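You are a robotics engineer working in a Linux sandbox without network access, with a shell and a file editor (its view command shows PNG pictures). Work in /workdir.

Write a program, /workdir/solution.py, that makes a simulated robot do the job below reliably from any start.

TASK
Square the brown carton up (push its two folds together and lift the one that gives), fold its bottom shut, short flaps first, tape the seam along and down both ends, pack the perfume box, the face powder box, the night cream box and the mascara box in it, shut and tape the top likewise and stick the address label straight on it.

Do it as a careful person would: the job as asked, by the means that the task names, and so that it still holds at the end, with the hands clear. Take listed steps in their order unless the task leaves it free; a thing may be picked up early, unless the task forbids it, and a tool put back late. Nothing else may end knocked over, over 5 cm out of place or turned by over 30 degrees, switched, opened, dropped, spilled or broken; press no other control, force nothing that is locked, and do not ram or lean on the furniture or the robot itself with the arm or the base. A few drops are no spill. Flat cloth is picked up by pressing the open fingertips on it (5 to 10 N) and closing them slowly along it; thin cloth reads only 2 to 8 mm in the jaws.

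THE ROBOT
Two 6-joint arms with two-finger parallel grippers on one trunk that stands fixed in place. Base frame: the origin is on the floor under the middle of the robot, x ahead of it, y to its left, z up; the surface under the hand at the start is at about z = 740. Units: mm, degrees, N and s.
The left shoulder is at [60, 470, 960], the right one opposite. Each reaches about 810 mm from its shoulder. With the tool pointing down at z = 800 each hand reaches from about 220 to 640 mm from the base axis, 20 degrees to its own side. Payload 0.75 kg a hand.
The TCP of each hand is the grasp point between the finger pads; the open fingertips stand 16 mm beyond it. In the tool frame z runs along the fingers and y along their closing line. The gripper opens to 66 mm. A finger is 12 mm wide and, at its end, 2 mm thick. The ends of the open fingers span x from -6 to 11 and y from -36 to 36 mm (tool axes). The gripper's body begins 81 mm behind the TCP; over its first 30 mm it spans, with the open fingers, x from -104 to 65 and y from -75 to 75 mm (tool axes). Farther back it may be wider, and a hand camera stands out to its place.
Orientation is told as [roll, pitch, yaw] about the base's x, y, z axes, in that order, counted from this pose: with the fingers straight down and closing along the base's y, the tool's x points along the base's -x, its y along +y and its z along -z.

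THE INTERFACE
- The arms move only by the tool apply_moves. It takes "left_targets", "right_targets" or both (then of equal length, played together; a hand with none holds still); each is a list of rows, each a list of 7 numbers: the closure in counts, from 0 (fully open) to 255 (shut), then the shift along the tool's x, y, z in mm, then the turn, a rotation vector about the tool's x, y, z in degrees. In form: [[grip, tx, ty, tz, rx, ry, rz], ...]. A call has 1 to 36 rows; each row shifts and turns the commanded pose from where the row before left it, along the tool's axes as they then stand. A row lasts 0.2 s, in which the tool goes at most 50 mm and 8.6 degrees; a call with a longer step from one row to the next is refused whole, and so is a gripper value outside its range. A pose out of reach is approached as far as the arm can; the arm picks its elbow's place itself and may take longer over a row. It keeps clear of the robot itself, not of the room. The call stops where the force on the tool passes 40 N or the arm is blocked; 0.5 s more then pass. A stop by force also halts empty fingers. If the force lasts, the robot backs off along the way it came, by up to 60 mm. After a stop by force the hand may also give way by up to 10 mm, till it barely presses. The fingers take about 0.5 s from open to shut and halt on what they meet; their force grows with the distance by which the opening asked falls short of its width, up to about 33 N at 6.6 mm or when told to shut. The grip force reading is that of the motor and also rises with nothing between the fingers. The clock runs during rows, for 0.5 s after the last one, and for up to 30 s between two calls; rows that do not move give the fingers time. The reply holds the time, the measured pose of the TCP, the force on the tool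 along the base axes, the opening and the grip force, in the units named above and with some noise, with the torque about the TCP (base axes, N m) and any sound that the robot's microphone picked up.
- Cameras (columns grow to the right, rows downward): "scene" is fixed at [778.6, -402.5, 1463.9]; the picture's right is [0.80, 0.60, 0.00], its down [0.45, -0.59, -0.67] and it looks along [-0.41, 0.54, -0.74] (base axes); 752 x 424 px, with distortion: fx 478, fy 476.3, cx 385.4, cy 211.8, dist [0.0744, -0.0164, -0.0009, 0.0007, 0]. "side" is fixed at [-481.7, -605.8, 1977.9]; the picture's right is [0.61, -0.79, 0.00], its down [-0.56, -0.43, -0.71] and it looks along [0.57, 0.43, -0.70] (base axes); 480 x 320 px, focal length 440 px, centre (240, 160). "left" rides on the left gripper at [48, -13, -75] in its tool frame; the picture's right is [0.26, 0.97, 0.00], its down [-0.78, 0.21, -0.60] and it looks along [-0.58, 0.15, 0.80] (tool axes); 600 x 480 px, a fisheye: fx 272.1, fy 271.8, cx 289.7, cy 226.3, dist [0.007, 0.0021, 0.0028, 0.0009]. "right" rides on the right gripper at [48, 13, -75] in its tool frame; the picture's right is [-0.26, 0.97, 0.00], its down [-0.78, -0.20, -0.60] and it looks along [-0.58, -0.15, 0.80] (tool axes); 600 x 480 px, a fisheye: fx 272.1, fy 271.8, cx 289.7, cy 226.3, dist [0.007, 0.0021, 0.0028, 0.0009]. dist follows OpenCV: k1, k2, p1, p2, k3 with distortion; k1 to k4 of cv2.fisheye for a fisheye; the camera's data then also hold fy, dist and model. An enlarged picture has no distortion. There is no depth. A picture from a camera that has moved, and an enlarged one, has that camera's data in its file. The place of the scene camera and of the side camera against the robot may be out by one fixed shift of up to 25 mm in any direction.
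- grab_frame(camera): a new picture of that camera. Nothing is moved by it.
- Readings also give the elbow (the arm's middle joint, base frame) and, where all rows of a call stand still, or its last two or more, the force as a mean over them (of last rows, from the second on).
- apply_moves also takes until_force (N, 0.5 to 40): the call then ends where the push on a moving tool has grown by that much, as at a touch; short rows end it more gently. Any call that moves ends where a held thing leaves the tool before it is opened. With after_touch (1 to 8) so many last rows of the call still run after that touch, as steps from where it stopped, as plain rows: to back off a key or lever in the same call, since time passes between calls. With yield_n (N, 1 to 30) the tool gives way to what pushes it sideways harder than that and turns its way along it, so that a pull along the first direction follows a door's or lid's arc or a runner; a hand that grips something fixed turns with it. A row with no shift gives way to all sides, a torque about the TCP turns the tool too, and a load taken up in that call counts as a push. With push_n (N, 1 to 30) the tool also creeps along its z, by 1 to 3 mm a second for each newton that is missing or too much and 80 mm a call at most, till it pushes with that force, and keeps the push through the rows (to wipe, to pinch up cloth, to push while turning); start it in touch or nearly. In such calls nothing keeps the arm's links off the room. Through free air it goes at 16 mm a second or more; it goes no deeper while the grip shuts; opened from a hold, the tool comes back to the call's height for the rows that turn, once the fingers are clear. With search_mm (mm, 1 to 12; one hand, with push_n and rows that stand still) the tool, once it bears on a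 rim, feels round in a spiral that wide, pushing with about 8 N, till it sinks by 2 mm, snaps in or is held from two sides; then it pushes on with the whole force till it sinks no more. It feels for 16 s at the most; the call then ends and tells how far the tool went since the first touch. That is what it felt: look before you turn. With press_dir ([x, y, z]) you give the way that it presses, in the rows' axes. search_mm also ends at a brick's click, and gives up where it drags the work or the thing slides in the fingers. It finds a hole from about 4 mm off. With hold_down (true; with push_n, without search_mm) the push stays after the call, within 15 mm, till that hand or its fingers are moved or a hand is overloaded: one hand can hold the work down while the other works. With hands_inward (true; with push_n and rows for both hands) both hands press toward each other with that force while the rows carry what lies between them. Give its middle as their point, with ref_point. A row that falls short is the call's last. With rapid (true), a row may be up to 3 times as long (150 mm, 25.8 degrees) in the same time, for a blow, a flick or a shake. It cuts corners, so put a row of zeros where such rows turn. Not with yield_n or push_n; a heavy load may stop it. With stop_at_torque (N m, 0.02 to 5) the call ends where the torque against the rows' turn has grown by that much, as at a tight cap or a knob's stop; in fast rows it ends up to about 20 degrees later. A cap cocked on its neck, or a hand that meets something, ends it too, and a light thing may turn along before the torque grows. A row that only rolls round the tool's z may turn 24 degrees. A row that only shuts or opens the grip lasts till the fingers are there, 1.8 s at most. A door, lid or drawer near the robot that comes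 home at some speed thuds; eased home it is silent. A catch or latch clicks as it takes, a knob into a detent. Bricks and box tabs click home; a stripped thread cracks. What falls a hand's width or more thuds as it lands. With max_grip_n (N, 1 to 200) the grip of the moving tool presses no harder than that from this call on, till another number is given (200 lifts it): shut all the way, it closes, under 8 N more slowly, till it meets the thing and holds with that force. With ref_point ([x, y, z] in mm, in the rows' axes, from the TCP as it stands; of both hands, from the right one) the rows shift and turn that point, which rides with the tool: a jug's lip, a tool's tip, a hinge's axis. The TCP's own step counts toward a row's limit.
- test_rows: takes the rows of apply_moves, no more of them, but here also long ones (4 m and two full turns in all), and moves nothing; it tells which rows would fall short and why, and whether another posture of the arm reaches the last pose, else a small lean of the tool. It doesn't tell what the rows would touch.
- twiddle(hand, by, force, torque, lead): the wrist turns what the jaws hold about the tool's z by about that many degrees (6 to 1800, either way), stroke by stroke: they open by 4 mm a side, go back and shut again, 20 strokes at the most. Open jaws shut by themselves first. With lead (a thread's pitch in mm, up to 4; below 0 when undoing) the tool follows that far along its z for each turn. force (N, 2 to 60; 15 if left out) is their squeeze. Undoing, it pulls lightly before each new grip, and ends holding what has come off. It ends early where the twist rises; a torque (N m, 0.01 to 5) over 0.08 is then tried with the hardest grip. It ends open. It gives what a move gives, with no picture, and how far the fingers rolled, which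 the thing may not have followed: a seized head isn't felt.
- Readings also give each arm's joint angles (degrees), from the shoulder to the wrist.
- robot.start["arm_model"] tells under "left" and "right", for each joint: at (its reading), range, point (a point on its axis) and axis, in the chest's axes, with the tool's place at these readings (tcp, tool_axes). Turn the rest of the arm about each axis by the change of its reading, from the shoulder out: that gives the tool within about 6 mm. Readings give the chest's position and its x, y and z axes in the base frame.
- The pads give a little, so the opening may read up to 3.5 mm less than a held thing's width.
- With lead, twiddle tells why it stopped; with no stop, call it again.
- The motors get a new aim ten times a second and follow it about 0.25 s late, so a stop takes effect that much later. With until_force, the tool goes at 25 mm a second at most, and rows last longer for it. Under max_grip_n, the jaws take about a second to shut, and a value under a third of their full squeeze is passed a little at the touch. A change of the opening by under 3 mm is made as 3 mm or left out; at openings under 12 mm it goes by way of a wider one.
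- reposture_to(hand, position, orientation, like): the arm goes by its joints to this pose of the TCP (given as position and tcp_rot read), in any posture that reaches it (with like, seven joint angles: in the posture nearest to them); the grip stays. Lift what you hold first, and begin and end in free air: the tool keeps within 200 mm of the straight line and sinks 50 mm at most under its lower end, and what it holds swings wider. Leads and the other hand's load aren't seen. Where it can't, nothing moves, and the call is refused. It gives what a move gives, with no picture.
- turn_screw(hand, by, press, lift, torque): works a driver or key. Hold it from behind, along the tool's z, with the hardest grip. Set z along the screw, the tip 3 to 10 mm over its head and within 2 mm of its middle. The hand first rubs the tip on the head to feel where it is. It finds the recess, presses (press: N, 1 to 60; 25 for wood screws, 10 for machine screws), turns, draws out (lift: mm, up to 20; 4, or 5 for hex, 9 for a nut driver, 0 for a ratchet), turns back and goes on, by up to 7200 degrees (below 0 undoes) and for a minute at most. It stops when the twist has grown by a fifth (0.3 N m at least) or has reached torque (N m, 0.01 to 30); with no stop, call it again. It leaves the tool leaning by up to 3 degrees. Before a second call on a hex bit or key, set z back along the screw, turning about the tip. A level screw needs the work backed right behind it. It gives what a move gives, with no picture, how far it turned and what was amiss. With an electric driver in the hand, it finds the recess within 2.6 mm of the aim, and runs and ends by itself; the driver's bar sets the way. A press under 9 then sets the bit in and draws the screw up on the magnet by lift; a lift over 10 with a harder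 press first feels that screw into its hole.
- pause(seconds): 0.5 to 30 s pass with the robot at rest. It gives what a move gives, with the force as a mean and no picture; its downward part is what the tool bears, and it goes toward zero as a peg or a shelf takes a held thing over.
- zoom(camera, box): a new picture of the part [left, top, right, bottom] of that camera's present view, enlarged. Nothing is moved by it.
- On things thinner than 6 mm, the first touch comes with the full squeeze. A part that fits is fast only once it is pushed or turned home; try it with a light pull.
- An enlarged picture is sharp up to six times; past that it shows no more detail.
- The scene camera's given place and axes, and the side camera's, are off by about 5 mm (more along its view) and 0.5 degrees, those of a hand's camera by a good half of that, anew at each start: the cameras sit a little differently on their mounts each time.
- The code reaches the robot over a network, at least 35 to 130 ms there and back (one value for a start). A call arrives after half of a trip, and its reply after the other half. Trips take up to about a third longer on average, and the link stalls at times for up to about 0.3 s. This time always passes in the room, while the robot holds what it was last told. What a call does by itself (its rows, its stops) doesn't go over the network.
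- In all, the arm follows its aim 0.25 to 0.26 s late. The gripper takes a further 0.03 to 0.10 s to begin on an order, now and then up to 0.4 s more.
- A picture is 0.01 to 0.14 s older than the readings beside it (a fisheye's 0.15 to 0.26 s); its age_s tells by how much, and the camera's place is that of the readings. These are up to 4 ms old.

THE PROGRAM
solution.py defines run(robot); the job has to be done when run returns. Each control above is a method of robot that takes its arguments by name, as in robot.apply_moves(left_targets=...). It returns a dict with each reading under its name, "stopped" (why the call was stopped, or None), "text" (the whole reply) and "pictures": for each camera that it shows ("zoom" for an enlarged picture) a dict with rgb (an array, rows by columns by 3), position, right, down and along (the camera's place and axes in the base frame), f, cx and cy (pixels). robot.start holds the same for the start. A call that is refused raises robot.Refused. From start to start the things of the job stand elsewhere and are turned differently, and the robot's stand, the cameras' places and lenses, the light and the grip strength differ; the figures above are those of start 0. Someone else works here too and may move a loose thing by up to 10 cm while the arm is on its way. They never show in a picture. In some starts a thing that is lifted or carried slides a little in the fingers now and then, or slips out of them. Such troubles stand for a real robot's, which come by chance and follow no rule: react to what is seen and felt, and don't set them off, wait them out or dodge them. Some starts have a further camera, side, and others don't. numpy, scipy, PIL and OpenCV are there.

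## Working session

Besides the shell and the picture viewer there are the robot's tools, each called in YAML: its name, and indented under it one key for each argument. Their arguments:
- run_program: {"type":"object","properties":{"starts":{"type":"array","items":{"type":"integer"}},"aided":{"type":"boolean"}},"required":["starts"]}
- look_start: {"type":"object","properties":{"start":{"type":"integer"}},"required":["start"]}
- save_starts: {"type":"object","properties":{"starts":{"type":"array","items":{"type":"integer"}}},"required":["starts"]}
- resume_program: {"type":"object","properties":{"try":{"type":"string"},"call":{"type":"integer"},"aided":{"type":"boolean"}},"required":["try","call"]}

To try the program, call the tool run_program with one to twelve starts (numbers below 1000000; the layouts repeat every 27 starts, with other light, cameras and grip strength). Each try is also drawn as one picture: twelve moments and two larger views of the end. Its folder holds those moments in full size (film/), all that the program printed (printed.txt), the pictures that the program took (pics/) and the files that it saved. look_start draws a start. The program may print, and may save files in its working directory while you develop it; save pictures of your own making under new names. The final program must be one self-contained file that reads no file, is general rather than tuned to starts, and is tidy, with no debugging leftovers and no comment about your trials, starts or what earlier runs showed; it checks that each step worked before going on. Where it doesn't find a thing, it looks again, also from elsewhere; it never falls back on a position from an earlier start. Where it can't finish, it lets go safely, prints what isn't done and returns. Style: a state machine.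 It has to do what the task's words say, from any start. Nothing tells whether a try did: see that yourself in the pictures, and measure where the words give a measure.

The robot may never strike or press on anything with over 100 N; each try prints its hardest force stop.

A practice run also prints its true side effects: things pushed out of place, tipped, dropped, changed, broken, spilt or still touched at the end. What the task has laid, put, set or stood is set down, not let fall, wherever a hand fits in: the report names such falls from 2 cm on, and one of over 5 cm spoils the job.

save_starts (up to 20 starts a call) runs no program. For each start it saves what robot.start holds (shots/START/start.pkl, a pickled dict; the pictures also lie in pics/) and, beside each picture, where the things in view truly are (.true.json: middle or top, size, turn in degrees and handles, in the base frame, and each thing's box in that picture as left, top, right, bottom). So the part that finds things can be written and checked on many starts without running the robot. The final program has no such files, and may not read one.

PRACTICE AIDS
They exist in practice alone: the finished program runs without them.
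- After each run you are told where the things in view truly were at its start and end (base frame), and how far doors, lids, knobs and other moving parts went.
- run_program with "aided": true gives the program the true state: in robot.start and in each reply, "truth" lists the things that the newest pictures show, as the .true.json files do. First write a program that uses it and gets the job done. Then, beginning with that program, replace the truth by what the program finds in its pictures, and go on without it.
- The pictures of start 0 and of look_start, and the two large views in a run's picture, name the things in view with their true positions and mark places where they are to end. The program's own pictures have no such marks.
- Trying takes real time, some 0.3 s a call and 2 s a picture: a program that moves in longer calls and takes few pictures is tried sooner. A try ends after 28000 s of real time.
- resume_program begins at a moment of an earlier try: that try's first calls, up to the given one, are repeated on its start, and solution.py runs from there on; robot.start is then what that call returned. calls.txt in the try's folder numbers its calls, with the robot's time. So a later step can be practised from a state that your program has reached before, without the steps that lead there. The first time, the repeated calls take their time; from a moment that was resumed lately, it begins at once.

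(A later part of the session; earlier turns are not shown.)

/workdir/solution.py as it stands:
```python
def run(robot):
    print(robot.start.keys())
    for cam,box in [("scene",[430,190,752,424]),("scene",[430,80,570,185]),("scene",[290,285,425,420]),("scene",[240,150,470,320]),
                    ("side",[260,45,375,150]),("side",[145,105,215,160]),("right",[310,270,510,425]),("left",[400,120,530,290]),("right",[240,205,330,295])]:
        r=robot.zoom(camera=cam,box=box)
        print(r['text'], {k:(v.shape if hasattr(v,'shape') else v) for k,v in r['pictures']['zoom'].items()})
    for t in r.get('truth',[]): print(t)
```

View /workdir/runs/002_start0/pics/001_zoom.png

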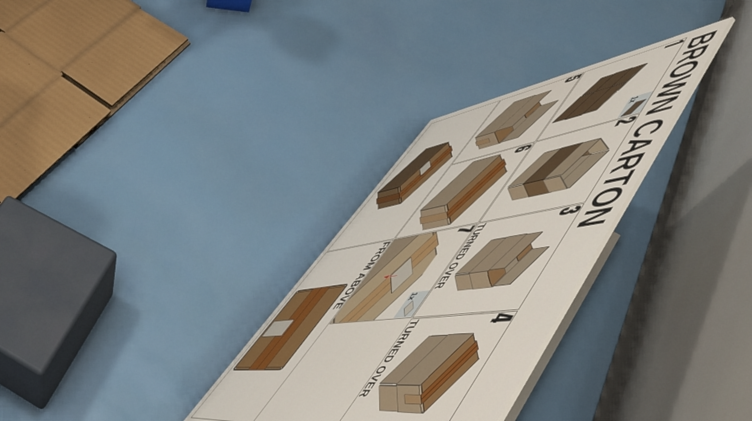

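View /workdir/runs/002_start0/pics/002_zoom.png

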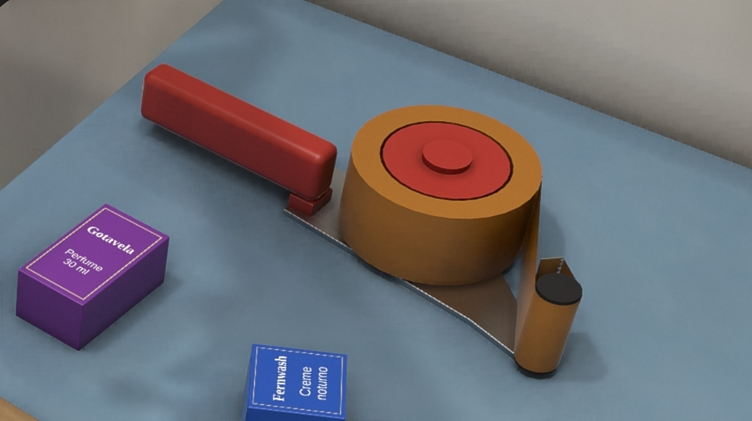

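View /workdir/runs/002_start0/pics/003_zoom.png

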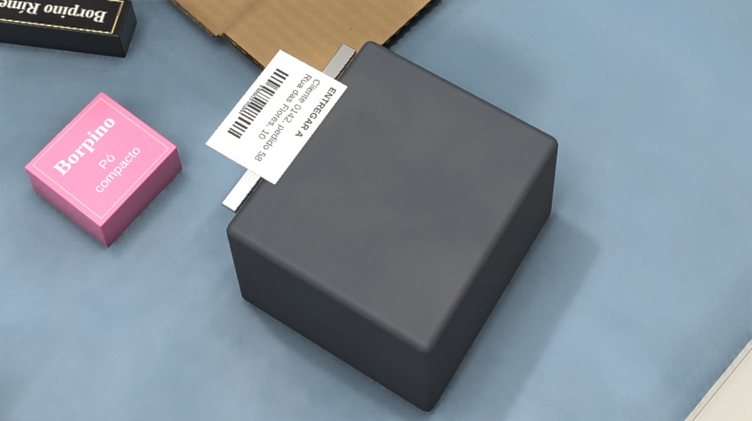

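View /workdir/runs/002_start0/pics/004_zoom.png

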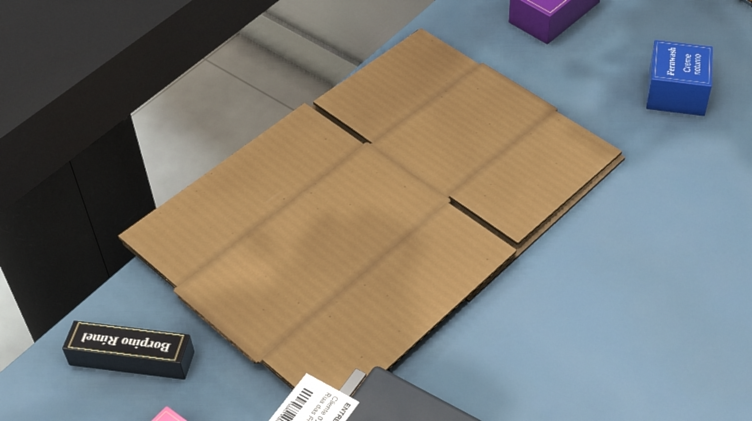

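View /workdir/runs/002_start0/pics/007_zoom.png

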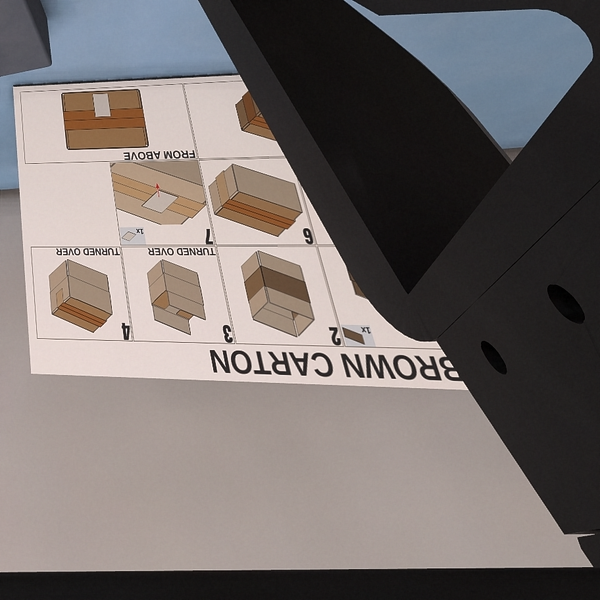

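View /workdir/runs/002_start0/film.png

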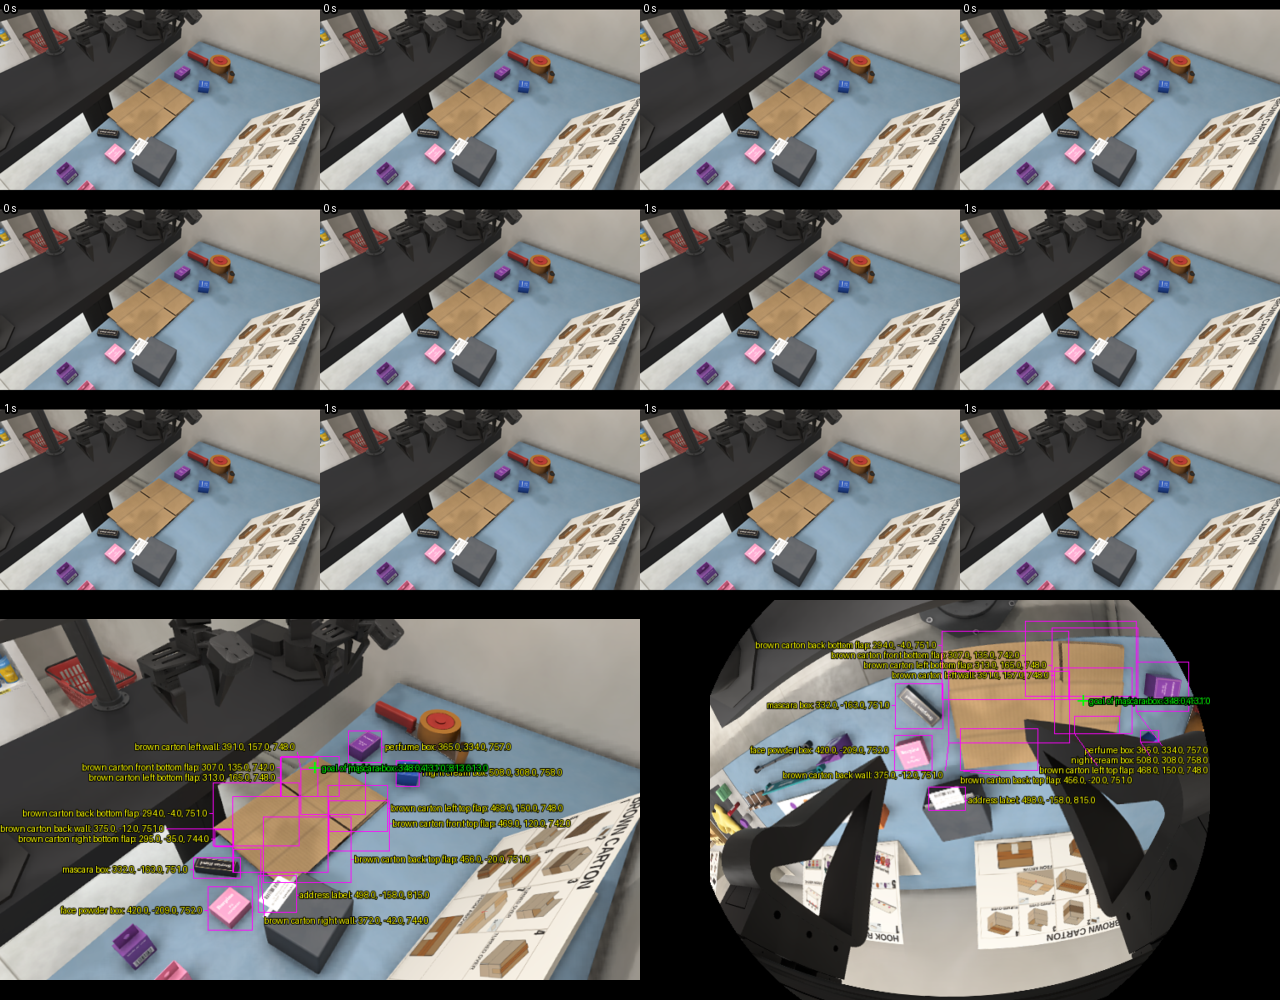

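```bash
cd /workdir; mkdir -p v; python3 -c "
import cv2,numpy as np
for k in range(3):
    ims=[]
    for s in range(9*k,9*k+9):
        im=cv2.imread(f'shots/{s}/pics/000_scene.png'); im=cv2.resize(im,(640,360),interpolation=cv2.INTER_AREA); cv2.putText(im,str(s),(5,30),0,1,(0,255,255),2); ims.append(im)
    cv2.imwrite(f'v/lay{k}.png',np.vstack([np.hstack(ims[i*3:i*3+3]) for i in range(3)]))
import pickle,json,glob
for s in range(27):
    d=pickle.load(open(f'shots/{s}/start.pkl','rb'))
    th={}
    for f in glob.glob(f'shots/{s}/pics/*.true.json'):
        for t in json.load(open(f))['things']: th[t['name']]=t
    print(s,list(d['pictures']),d['pictures']['scene']['position'],d['pictures']['scene']['rgb'].shape,d['pictures']['scene']['f'],d['left_position'],d['right_position'],d['chest position'],d['arm_model']['left']['point'][1])
    print('    ',' | '.join(n.replace('brown ','')+' '+str([int(x) for x in t.get('centre',t.get('top'))])+' '+str(t.get('yaw')) for n,t in th.items() if 'flap' not in n and 'wall' not in n and n!='brown carton'))
"
```

```text
0 ['scene', 'right', 'left', 'side'] [ 778.6 -402.5 1463.9] (424, 752, 3) 478.0 [358.7, 212.5, 1021.2] [280.6, -64.9, 1071.4] [-0.1, 0.0, 960.0] [60.0, 470.0, 0.0]
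     perfume box [365, 334, 757] -5.0 | carton inside [348, 131, 813] -95.0 | face powder box [420, -209, 752] 90.0 | night cream box [508, 308, 758] 117.0 | mascara box [332, -163, 751] 119.0 | address label [498, -158, 815] -84.0
1 ['scene', 'right', 'left', 'side'] [ 122.5 -962.4 1530.1] (424, 752, 3) 562.0 [317.7, 154.7, 1029.4] [273.0, -93.4, 1056.3] [0.1, -0.1, 959.9] [60.0, 470.0, 0.0]
     perfume box [323, 280, 757] 13.0 | carton inside [355, 105, 813] -90.0 | face powder box [459, -317, 752] -10.0 | night cream box [473, 291, 758] 164.0 | mascara box [359, -225, 751] 175.0 | address label [513, -240, 815] -90.0
2 ['scene', 'right', 'left', 'side'] [ 791.6 -404.8 1466.5] (424, 752, 3) 424.4 [368.1, 196.8, 1038.8] [344.5, -72.5, 980.3] [-0.1, 0.1, 960.0] [60.0, 470.0, 0.0]
     perfume box [342, 317, 757] 47.0 | carton inside [395, 132, 813] -100.0 | face powder box [624, -58, 752] 172.0 | night cream box [564, 313, 758] 47.0 | mascara box [396, -236, 751] 101.0 | address label [538, -244, 815] -85.0
3 ['scene', 'right', 'left', 'side'] [-155.4 -408.1 1875.4] (424, 752, 3) 562.0 [399.6, 289.4, 1009.3] [284.9, -43.5, 1066.5] [-0.2, -0.0, 960.0] [60.0, 470.0, 0.0]
     perfume box [330, 335, 757] 33.0 | carton inside [299, 114, 813] -90.0 | face powder box [339, -241, 752] 61.0 | night cream box [463, 367, 758] -73.0 | mascara box [582, -60, 751] -133.0 | address label [416, -238, 815] -77.0 | red tape gun [491, 488, 769] 3.0
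4 ['scene', 'right', 'left', 'side'] [ 801.2 -384.3 1511.2] (424, 752, 3) 395.7 [369.4, 193.5, 975.8] [333.8, -112.9, 1000.8] [0.1, 0.1, 960.1] [60.0, 470.0, 0.0]
     perfume box [358, 291, 757] -156.0 | carton inside [301, 117, 813] -88.0 | face powder box [517, -293, 752] -156.0 | night cream box [558, 190, 758] 104.0 | mascara box [417, -221, 751] -9.0 | address label [500, -143, 815] -95.0 | label feeder [563, -149, 777] -95.0
5 ['scene', 'right', 'left', 'side'] [ 172.1 -622.8 1462.5] (424, 752, 3) 443.4 [314.9, 160.2, 1059.1] [263.2, -116.8, 1078.0] [0.2, -0.1, 960.0] [60.0, 470.0, 0.0]
     perfume box [298, 293, 757] 179.0 | carton inside [301, -4, 813] -67.0 | face powder box [318, -303, 752] 164.0 | night cream box [384, 250, 758] 120.0 | mascara box [550, 5, 751] -106.0 | address label [456, -315, 815] -64.0
6 ['scene', 'right', 'left', 'side'] [  86.9 -825.8 1554.6] (424, 752, 3) 562.0 [351.5, 224.0, 980.5] [282.9, -53.6, 1032.3] [0.2, 0.1, 960.0] [60.0, 470.0, 0.0]
     perfume box [448, 323, 757] 32.0 | carton inside [406, 72, 813] -11.0 | face powder box [319, -188, 752] -19.0 | night cream box [650, 291, 758] -28.0 | mascara box [366, -92, 751] 139.0 | address label [512, -186, 815] -61.0 | red tape gun [507, 484, 769] 6.0
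7 ['scene', 'right', 'left', 'side'] [ 568.5 -669.6 1452.9] (424, 752, 3) 466.3 [322.7, 143.0, 1055.5] [368.4, -195.7, 1012.8] [-0.1, 0.0, 960.0] [60.0, 470.0, 0.0]
     perfume box [394, 260, 757] -78.0 | carton inside [397, 31, 813] -83.0 | face powder box [387, -281, 752] -43.0 | night cream box [594, 210, 758] 65.0 | mascara box [506, -309, 751] -92.0 | address label [599, -219, 815] -72.0 | purple sponge pack [405, -410, 785] -90.0
8 ['scene', 'right', 'left', 'side'] [  49.4  421.5 1579.3] (424, 752, 3) 546.0 [348.2, 229.6, 988.7] [331.6, -118.3, 994.9] [0.1, -0.2, 960.1] [60.0, 470.0, 0.0]
     perfume box [293, 273, 757] -163.0 | carton inside [366, 128, 813] -95.0 | face powder box [308, -225, 752] 93.0 | night cream box [589, 179, 758] -162.0 | mascara box [408, -177, 751] -21.0 | address label [506, -186, 815] -92.0 | label feeder [569, -188, 777] -92.0
9 ['scene', 'right', 'left', 'side'] [ 542.5 -325.7 1573.1] (424, 752, 3) 488.0 [435.0, 319.0, 1022.7] [288.3, 4.0, 1042.9] [0.0, 0.0, 960.1] [60.0, 470.0, 0.0]
     perfume box [349, 381, 757] -120.0 | carton inside [389, 172, 813] -35.0 | face powder box [407, 5, 752] 70.0 | night cream box [607, 294, 758] 169.0 | mascara box [313, -43, 751] -38.0 | address label [517, -129, 815] -53.0 | red tape gun [563, 508, 769] 1.0
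10 ['scene', 'right', 'left', 'side'] [ 745.8 -418.8 1489.8] (424, 752, 3) 461.9 [369.4, 193.8, 999.2] [345.3, -66.5, 992.4] [-0.1, 0.1, 960.1] [60.0, 470.0, 0.0]
     perfume box [328, 230, 757] 154.0 | carton inside [444, 112, 813] -97.0 | face powder box [309, 63, 752] -85.0 | night cream box [504, 302, 758] -117.0 | mascara box [366, -187, 751] 131.0 | address label [542, -229, 815] -85.0
11 ['scene', 'right', 'left', 'side'] [ 740.9 -556.5 1462.4] (424, 752, 3) 488.2 [369.2, 193.7, 1002.6] [336.0, -103.4, 975.9] [0.2, 0.2, 960.1] [60.0, 470.0, 0.0]
     perfume box [342, 295, 757] 98.0 | carton inside [341, 67, 813] -69.0 | face powder box [348, -249, 752] -32.0 | night cream box [442, 302, 758] -68.0 | mascara box [474, -225, 751] -97.0 | address label [552, -228, 815] -81.0
12 ['scene', 'right', 'left', 'side'] [-112.5  469.7 1355.1] (424, 752, 3) 517.4 [394.1, 282.0, 983.7] [389.1, -147.1, 975.7] [0.1, 0.0, 960.2] [60.0, 470.0, 0.0]
     perfume box [305, 270, 757] -90.0 | carton inside [355, 105, 813] -90.0 | face powder box [562, -62, 752] -126.0 | night cream box [405, 298, 758] -77.0 | mascara box [415, -295, 751] -61.0 | address label [513, -240, 815] -90.0 | red tape gun [424, 410, 769] 0.0 | label feeder [576, -240, 777] -90.0
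13 ['scene', 'right', 'left', 'side'] [ 213.5 -819.1 1652.6] (424, 752, 3) 562.0 [392.7, 414.2, 1056.2] [285.1, -39.3, 1037.9] [0.2, 0.1, 959.7] [60.0, 470.0, 0.0]
     perfume box [347, 381, 757] -4.0 | carton inside [369, 215, 813] -90.0 | face powder box [319, -127, 752] -170.0 | night cream box [465, 373, 758] 146.0 | mascara box [415, -170, 751] -28.0 | address label [494, -138, 815] -62.0 | red tape gun [488, 508, 769] 1.0
14 ['scene', 'right', 'left', 'side'] [ 255.8 -587.7 1402. ] (424, 752, 3) 545.0 [334.4, 250.8, 1072.0] [346.9, -61.9, 1022.8] [-0.0, 0.0, 960.1] [60.0, 470.0, 0.0]
     perfume box [368, 316, 757] 109.0 | carton inside [421, 155, 813] -92.0 | face powder box [327, -143, 752] 36.0 | night cream box [483, 352, 758] -146.0 | mascara box [469, -139, 751] 75.0 | address label [564, -217, 815] -115.0 | purple sponge pack [355, -360, 785] -90.0
15 ['scene', 'right', 'left', 'side'] [ 195.6 -817.1 1582.3] (424, 752, 3) 562.0 [364.2, 204.8, 1050.6] [348.5, -690.4, 1044.1] [0.1, 0.0, 960.0] [60.0, 470.0, 0.0]
     perfume box [373, 262, 757] 121.0 | carton inside [455, 105, 813] -90.0 | face powder box [445, -283, 752] -140.0 | night cream box [537, 294, 758] 123.0 | mascara box [665, -125, 751] -121.0 | address label [613, -240, 815] -90.0 | hook rack sign [445, -625, 766] -90.0 | notched bar [380, -625, 749] -90.0 | saddle hook [456, -915, 771] -90.0 | hook holder [478, -870, 760] -90.0 | hook rack base [565, -625, 751] -90.0
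16 ['scene', 'right', 'left', 'side'] [ 675.6 -641.3 1367. ] (424, 752, 3) 453.1 [368.2, 195.8, 970.8] [333.5, -113.3, 1017.3] [-0.1, -0.1, 960.1] [60.0, 470.0, 0.0]
     perfume box [387, 300, 757] 104.0 | carton inside [430, 95, 813] -98.0 | face powder box [386, -277, 752] 141.0 | night cream box [578, 240, 758] -111.0 | mascara box [568, -270, 751] 6.0 | address label [630, -282, 815] -97.0
17 ['scene', 'right', 'left', 'side'] [ 874.2 -557.  1879.3] (424, 752, 3) 562.0 [387.1, 218.5, 996.1] [328.2, -128.1, 1033.3] [0.2, 0.2, 960.0] [60.0, 470.0, 0.0]
     perfume box [395, 298, 757] -108.0 | carton inside [455, 105, 813] -90.0 | face powder box [429, -288, 752] 154.0 | night cream box [574, 285, 758] -59.0 | mascara box [474, -185, 751] 47.0 | address label [613, -240, 815] -90.0 | red tape gun [524, 410, 769] 0.0
18 ['scene', 'right', 'left', 'side'] [ 875.   600.2 1419.4] (424, 752, 3) 379.1 [354.2, 278.5, 983.3] [370.8, -657.2, 1020.3] [-0.1, -0.0, 960.0] [60.0, 470.0, 0.0]
     perfume box [454, 373, 757] 66.0 | carton inside [379, 134, 813] -79.0 | face powder box [382, -171, 752] 24.0 | night cream box [571, 349, 758] 135.0 | mascara box [516, -189, 751] 128.0 | address label [594, -150, 815] -98.0 | saddle hook [456, -770, 771] -90.0 | hook rack sign [445, -525, 766] -90.0 | notched bar [380, -525, 749] -90.0
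19 ['scene', 'right', 'left', 'side'] [ 181.2 -858.4 1713.3] (424, 752, 3) 562.0 [416.4, 232.1, 972.9] [284.3, -48.1, 1071.7] [0.1, -0.1, 959.9] [60.0, 470.0, 0.0]
     perfume box [350, 80, 757] 0.0 | carton inside [501, 188, 813] -102.0 | face powder box [435, -183, 752] 112.0 | night cream box [386, 364, 758] -80.0 | mascara box [648, -278, 751] -37.0 | address label [594, -160, 815] -76.0
20 ['scene', 'right', 'left', 'side'] [ 231.7 -565.2 1324.5] (424, 752, 3) 522.0 [343.8, 237.5, 1076.9] [280.1, -69.0, 1048.6] [-0.0, 0.2, 960.1] [60.0, 470.0, 0.0]
     perfume box [332, 394, 757] -4.0 | carton inside [408, 67, 813] -7.0 | face powder box [372, -184, 752] -70.0 | night cream box [455, 392, 758] -159.0 | mascara box [458, -109, 751] -78.0 | address label [592, -181, 815] -87.0 | purple sponge pack [355, -310, 785] -90.0 | pink sponge pack [455, -310, 785] -90.0
21 ['scene', 'right', 'left', 'side'] [ 204.9 -889.8 1484.4] (424, 752, 3) 562.0 [415.3, 243.6, 1003.8] [367.7, -658.7, 942.5] [-0.0, -0.2, 960.0] [60.0, 470.0, 0.0]
     perfume box [391, 385, 757] 95.0 | carton inside [440, 165, 813] -107.0 | face powder box [528, -145, 752] -176.0 | night cream box [612, 295, 758] 13.0 | mascara box [480, -269, 751] 157.0 | address label [587, -147, 815] -101.0 | hook rack sign [445, -575, 766] -90.0 | notched bar [380, -575, 749] -90.0 | saddle hook [456, -865, 771] -90.0 | hook holder [478, -820, 760] -90.0 | hook rack base [565, -575, 751] -90.0
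22 ['scene', 'right', 'left', 'side'] [ 783.2 -392.7 1441.9] (424, 752, 3) 447.2 [425.8, 323.1, 972.3] [352.0, -1.8, 970.5] [-0.2, -0.1, 960.2] [60.0, 470.0, 0.0]
     perfume box [343, 409, 757] -82.0 | carton inside [465, 205, 813] -90.0 | face powder box [443, -122, 752] -146.0 | night cream box [466, 399, 758] -39.0 | mascara box [336, -88, 751] 108.0 | address label [542, -140, 815] -110.0 | red tape gun [445, 544, 769] 5.0
23 ['scene', 'right', 'left', 'side'] [ 330.6 -518.3 1435.3] (424, 752, 3) 515.0 [338.1, 341.9, 978.6] [351.6, -28.7, 1031.8] [-0.0, 0.1, 960.1] [60.0, 470.0, 0.0]
     perfume box [291, 291, 757] 5.0 | carton inside [357, 144, 813] -93.0 | face powder box [469, -153, 752] 93.0 | night cream box [382, 387, 758] 132.0 | mascara box [659, 105, 751] -132.0 | address label [537, -133, 815] -103.0
24 ['scene', 'right', 'left', 'side'] [ 289.  -665.8 1403.1] (424, 752, 3) 398.1 [375.2, 180.8, 970.5] [326.3, -133.1, 1020.9] [0.1, -0.0, 960.2] [60.0, 470.0, 0.0]
     perfume box [330, 301, 757] -179.0 | carton inside [448, 107, 813] -115.0 | face powder box [401, -224, 752] -21.0 | night cream box [552, 250, 758] -74.0 | mascara box [350, -346, 751] -81.0 | address label [532, -281, 815] -73.0
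25 ['scene', 'right', 'left', 'side'] [-355.  -770.7 2047.8] (424, 752, 3) 562.0 [315.7, 158.4, 1056.0] [333.6, -113.8, 1045.2] [-0.1, -0.1, 959.9] [60.0, 470.0, 0.0]
     perfume box [305, 270, 757] -90.0 | carton inside [355, 105, 813] -90.0 | face powder box [548, -7, 752] 174.0 | night cream box [411, 296, 758] 25.0 | mascara box [359, -289, 751] -42.0 | address label [513, -240, 815] -90.0 | label feeder [576, -240, 777] -90.0
26 ['scene', 'right', 'left', 'side'] [ 381.5 -497.8 1582.9] (424, 752, 3) 408.0 [328.7, 129.4, 1055.0] [313.9, -160.6, 1059.5] [-0.1, -0.0, 960.0] [60.0, 470.0, 0.0]
     perfume box [461, 263, 757] -96.0 | carton inside [413, 66, 813] -83.0 | face powder box [498, -229, 752] 112.0 | night cream box [604, 256, 758] 77.0 | mascara box [531, -327, 751] 47.0 | address label [685, -270, 815] -99.0
```

View /workdir/v/lay0.png

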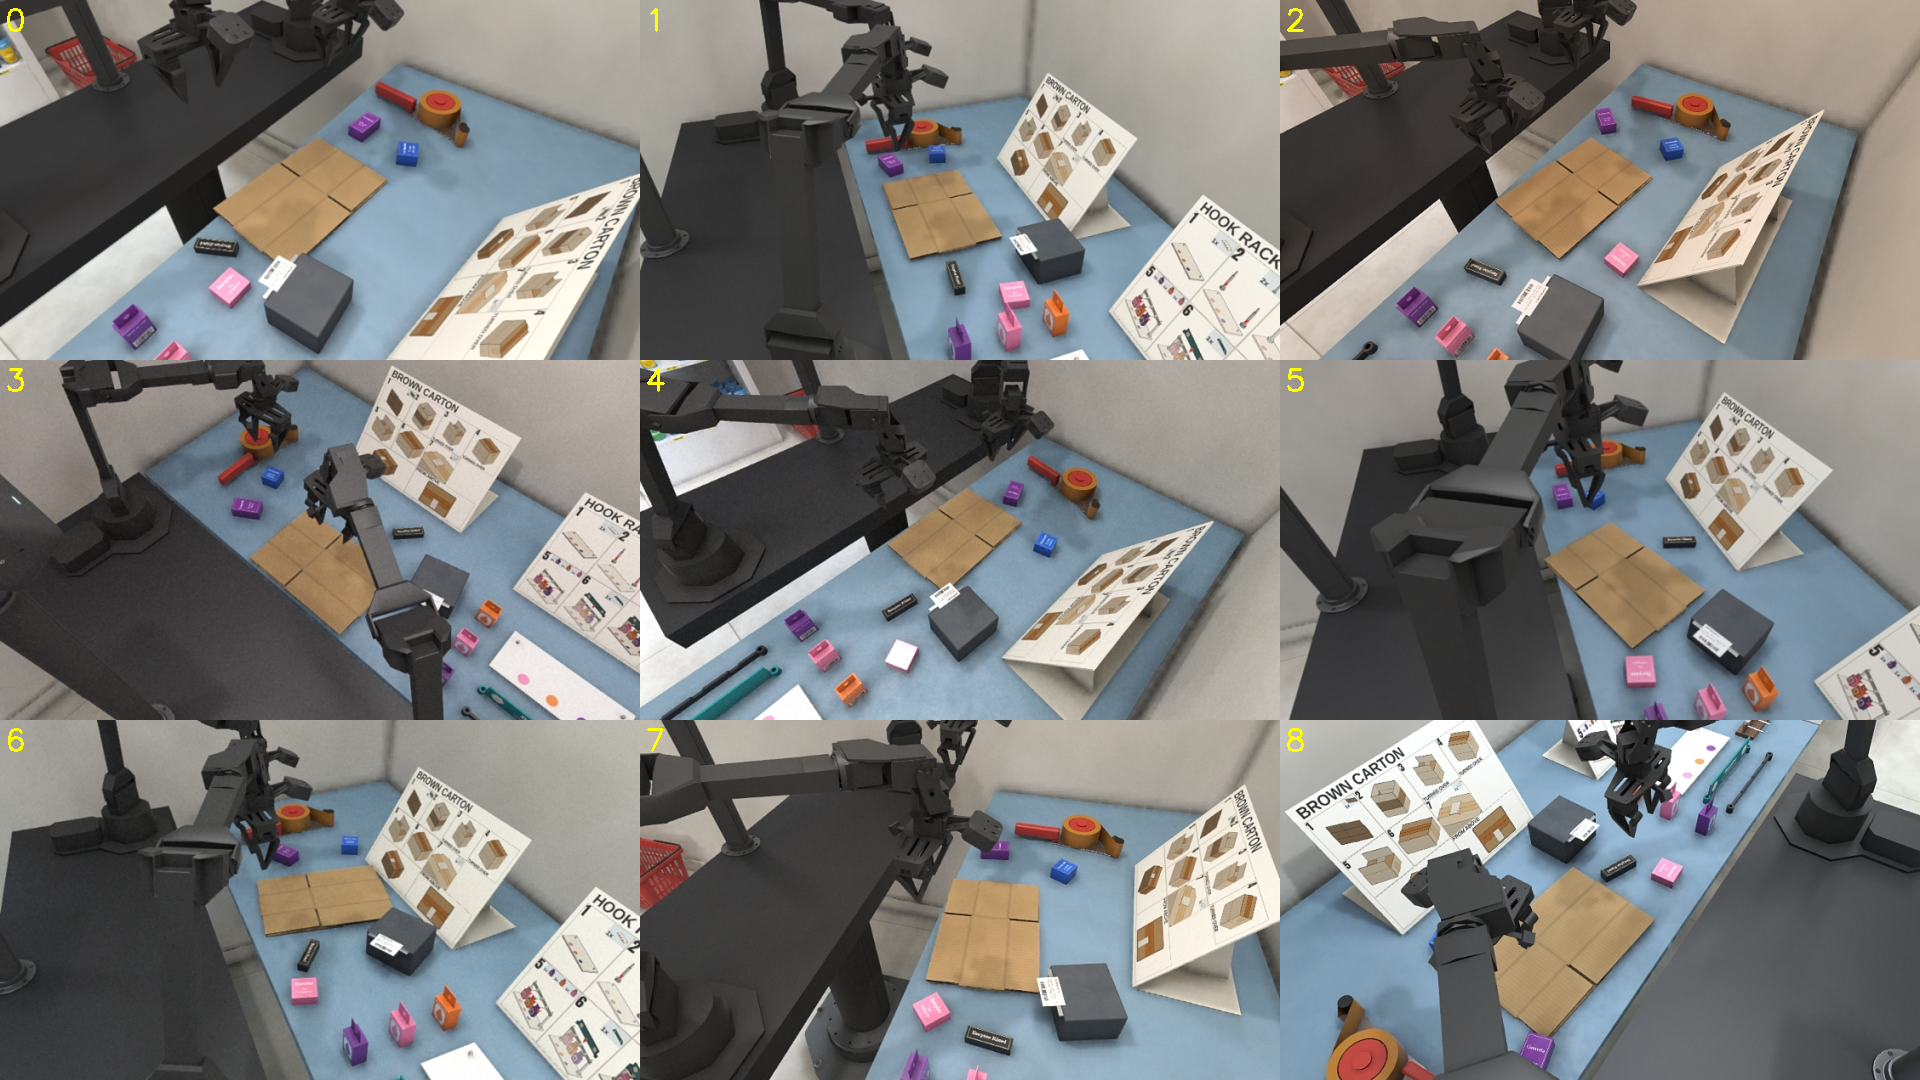

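View /workdir/v/lay1.png

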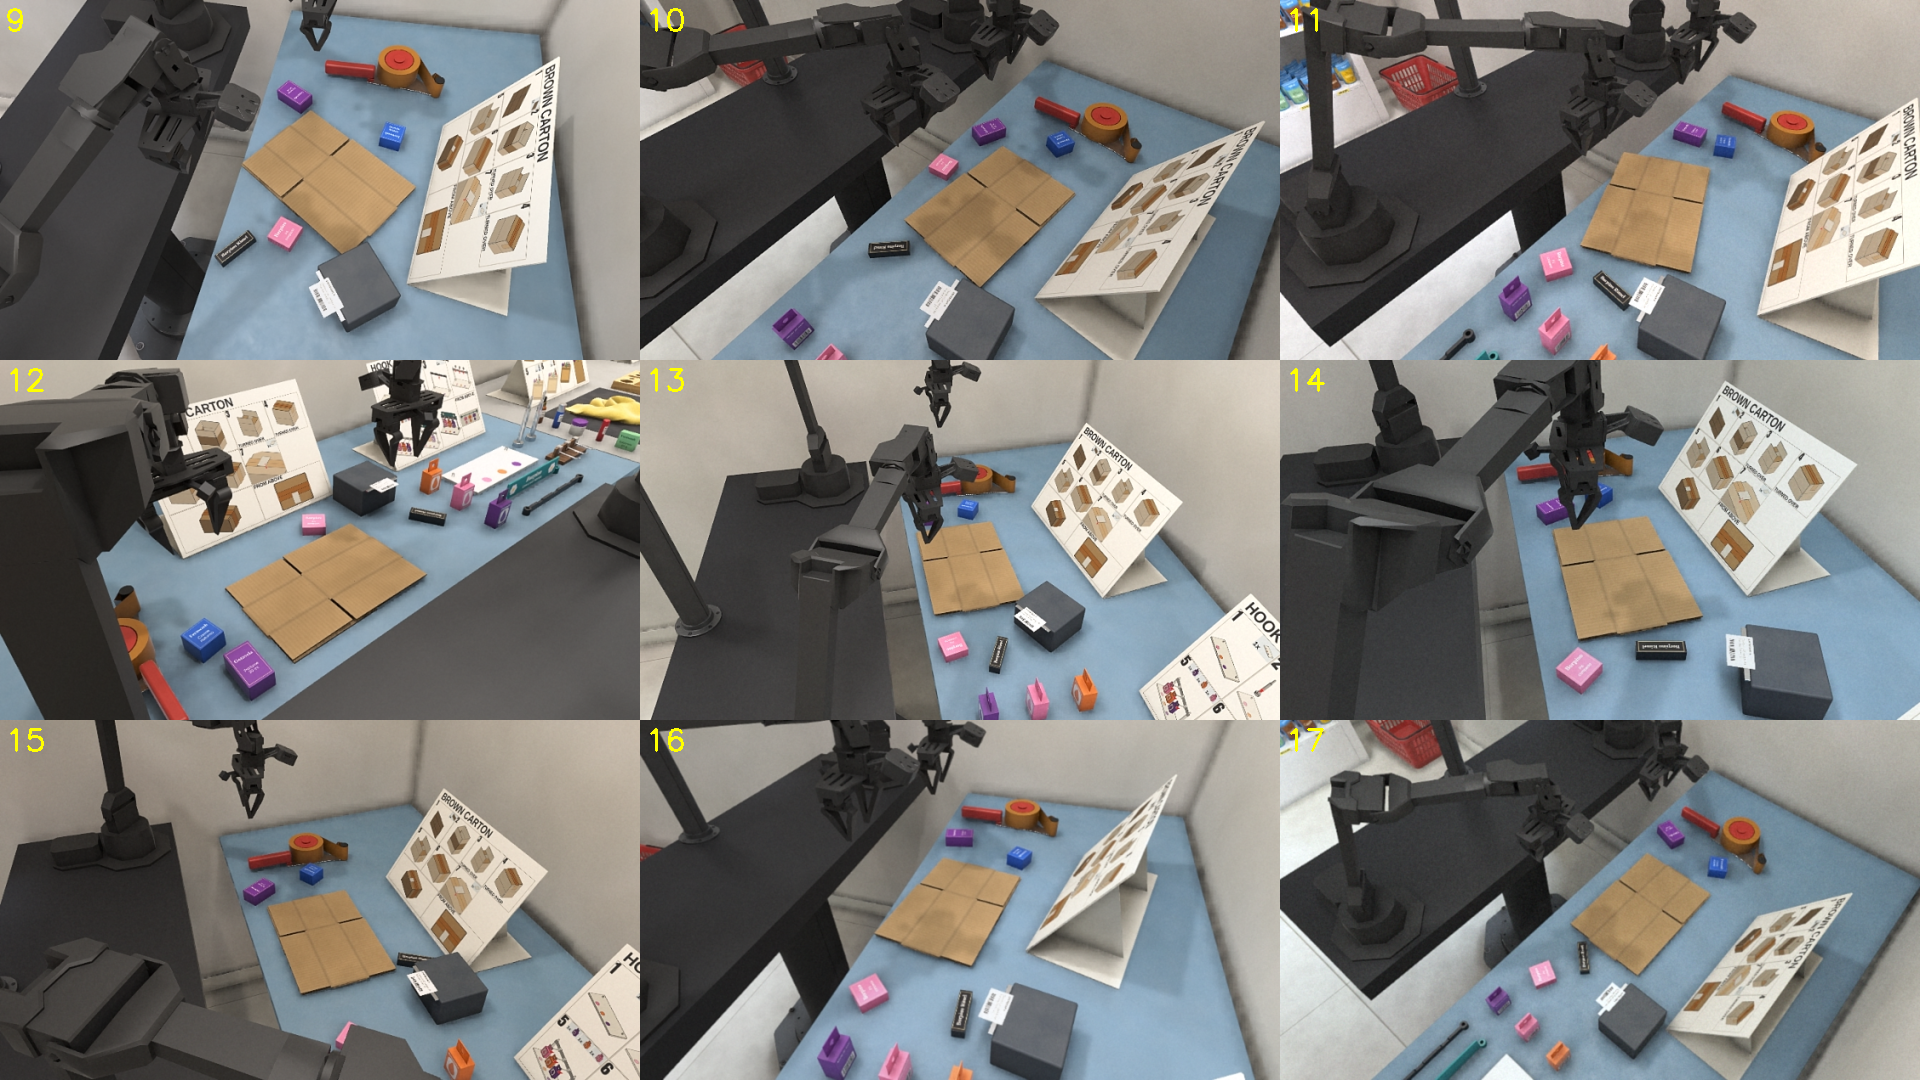

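View /workdir/v/lay2.png

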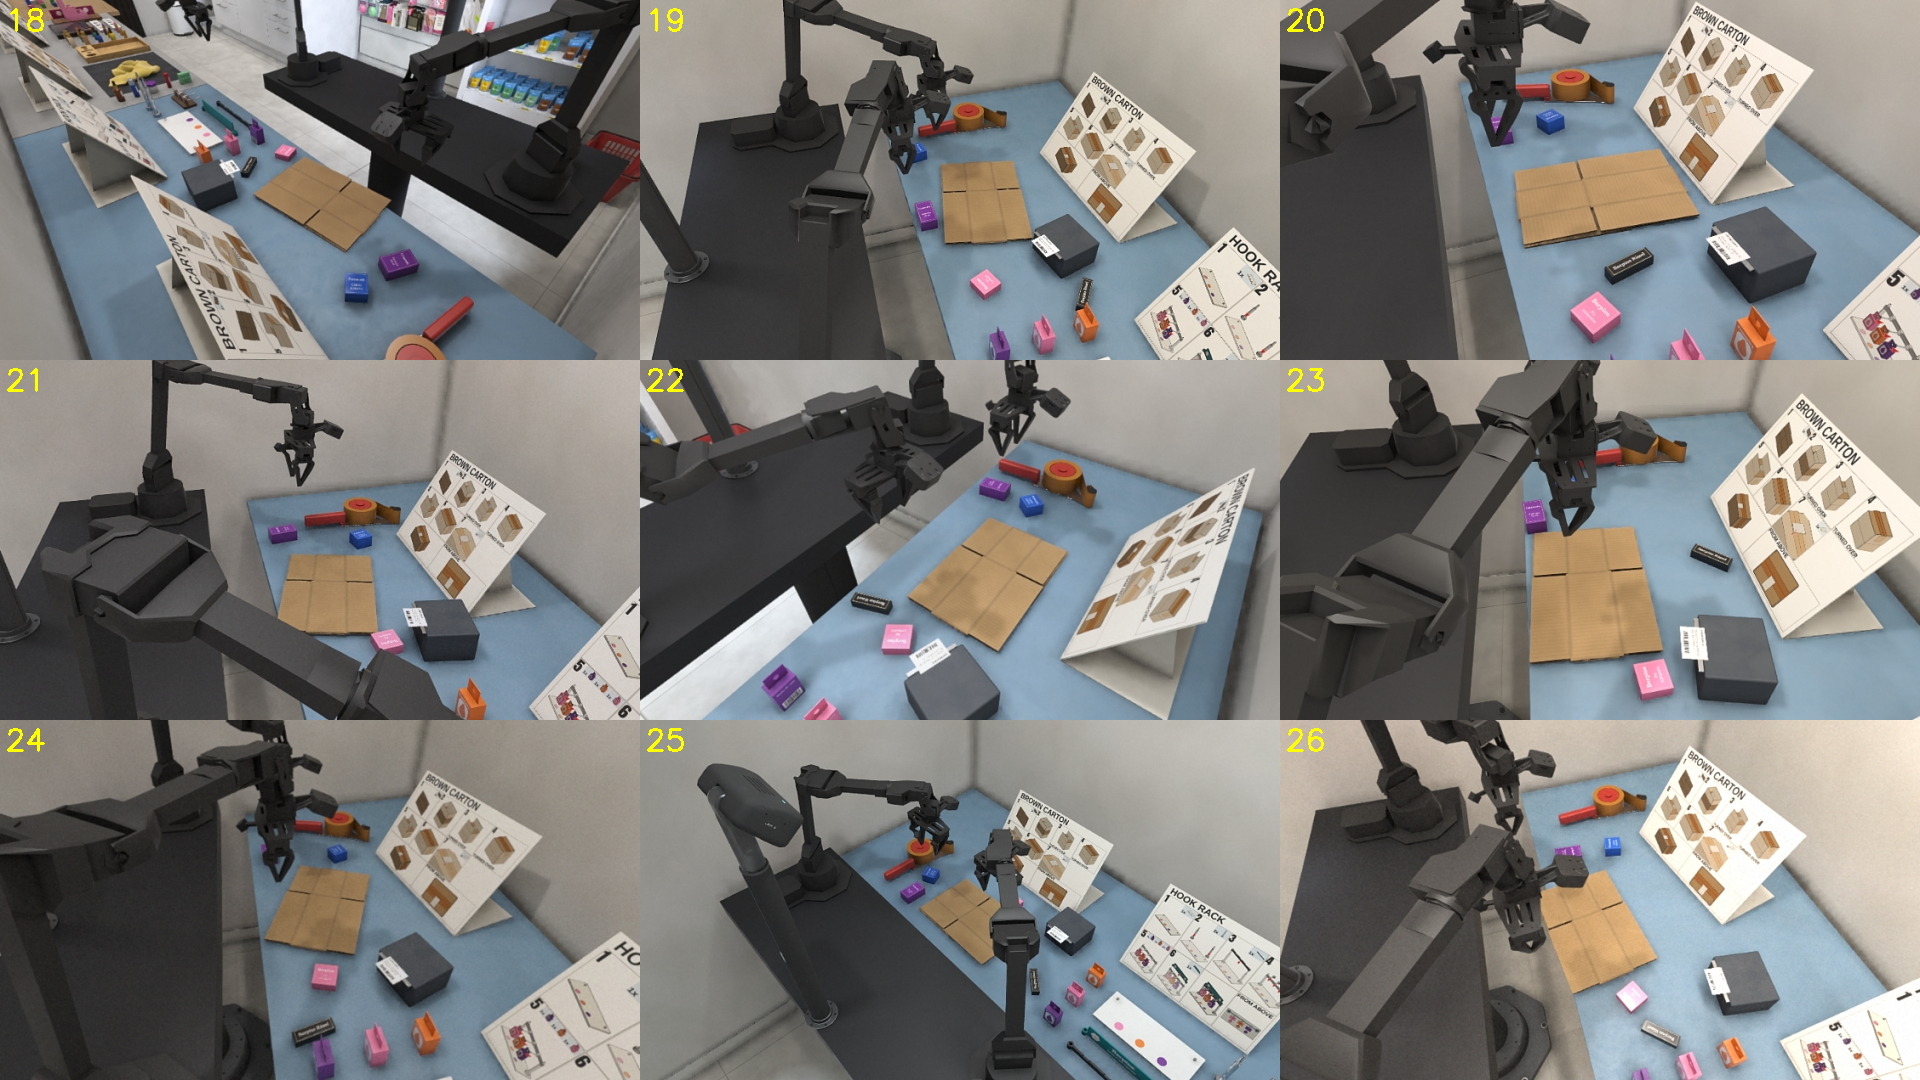

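```bash
cd /workdir; mkdir -p dev; cat > dev/lib0.py <<'E'
import numpy as np, cv2, time
from scipy.spatial.transform import Rotation as Rot
np.set_printoptions(precision=1,suppress=True,linewidth=200)
R0=np.diag([-1.,1,-1])
def A(*a): return np.array(a if len(a)>1 else a[0],float)
def unit(v): v=A(v); return v/np.linalg.norm(v)
def rpy(r,p,y): return Rot.from_euler('xyz',[r,p,y],degrees=True).as_matrix()@R0
def torpy(R): return Rot.from_matrix(R@R0.T).as_euler('xyz',degrees=True)
def rv(v): return Rot.from_rotvec(A(v),degrees=True).as_matrix()
def torv(R): return Rot.from_matrix(R).as_rotvec(degrees=True)
def frame(z,x=None,y=None):
    z=unit(z)
    if x is not None:
        x=A(x); x=unit(x-z*(x@z)); y=np.cross(z,x)
    else:
        y=A(y); y=unit(y-z*(y@z)); x=np.cross(y,z)
    return np.stack([x,y,z],1)
class Bot:
    def __init__(s,robot):
        s.r=robot; s.last=robot.start; s.grip={h:(0 if robot.start[h+'_width']>60 else 255) for h in('left','right')}
        s.cmd={h:s.pose(h) for h in('left','right')}
    def pose(s,h): return A(s.last[h+'_position']),rpy(*s.last[h+'_tcp_rot'])
    def upd(s,r):
        s.last={**s.last,**r}; return r
    def show(s,tag=''):
        l=s.last
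        print(tag,'t',l['time_s'],'stop',l['stopped'])
        for h in('left','right'): print('  ',h[0],l[h+'_position'],l[h+'_tcp_rot'],'F',l[h+'_contact_force'],'w',l[h+'_width'],l[h+'_grasp_force'],'q',l[h+'_joint angles'])
E
cat dev/lib0.py > solution.py; cat >> solution.py <<'E'
def run(robot):
    b=Bot(robot); b.show('start')
    print([m for m in dir(robot) if not m.startswith('_')])
    t=time.time()
    r=b.upd(robot.apply_moves(left_targets=[[0,0,0,0,0,0,0]])); b.show('zero'); print(r['text'],list(r.get('pictures',{})),time.time()-t)
    for i in range(4):
        t=time.time()
        r=b.upd(robot.apply_moves(left_targets=[[0,-10,20,10,0,0,0]]*2)); b.show('m %.1f'%(time.time()-t))
    for i in range(3):
        r=b.upd(robot.apply_moves(left_targets=[[0,0,0,0,0,0,0]]*2)); b.show('zero')
    for i in range(6):
        r=b.upd(robot.apply_moves(left_targets=[[0,0,0,-2,0,0,0]])); b.show('up2')
    print(robot.test_rows(left_targets=[[0,-500,0,0,0,0,0]]))
    def look(h,p,o):
        t=time.time()
        r=b.upd(robot.reposture_to(hand=h,position=p,orientation=o)); b.show('rep %s %s %.1f'%(p,o,time.time()-t)); print(r['text'][:100])
        t=time.time(); r=robot.grab_frame(camera=h); print('grab',time.time()-t,r['text'])
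    look('left',[480,470,880],[0,0,180-5])
    look('left',[500,470,900],[0,25,0])
    robot.zoom(camera='left',box=[150,50,450,350])
    look('left',[560,60,950],[0,-60,-20])
    robot.zoom(camera='left',box=[150,20,450,320])
E
```

```text
(no output)
```

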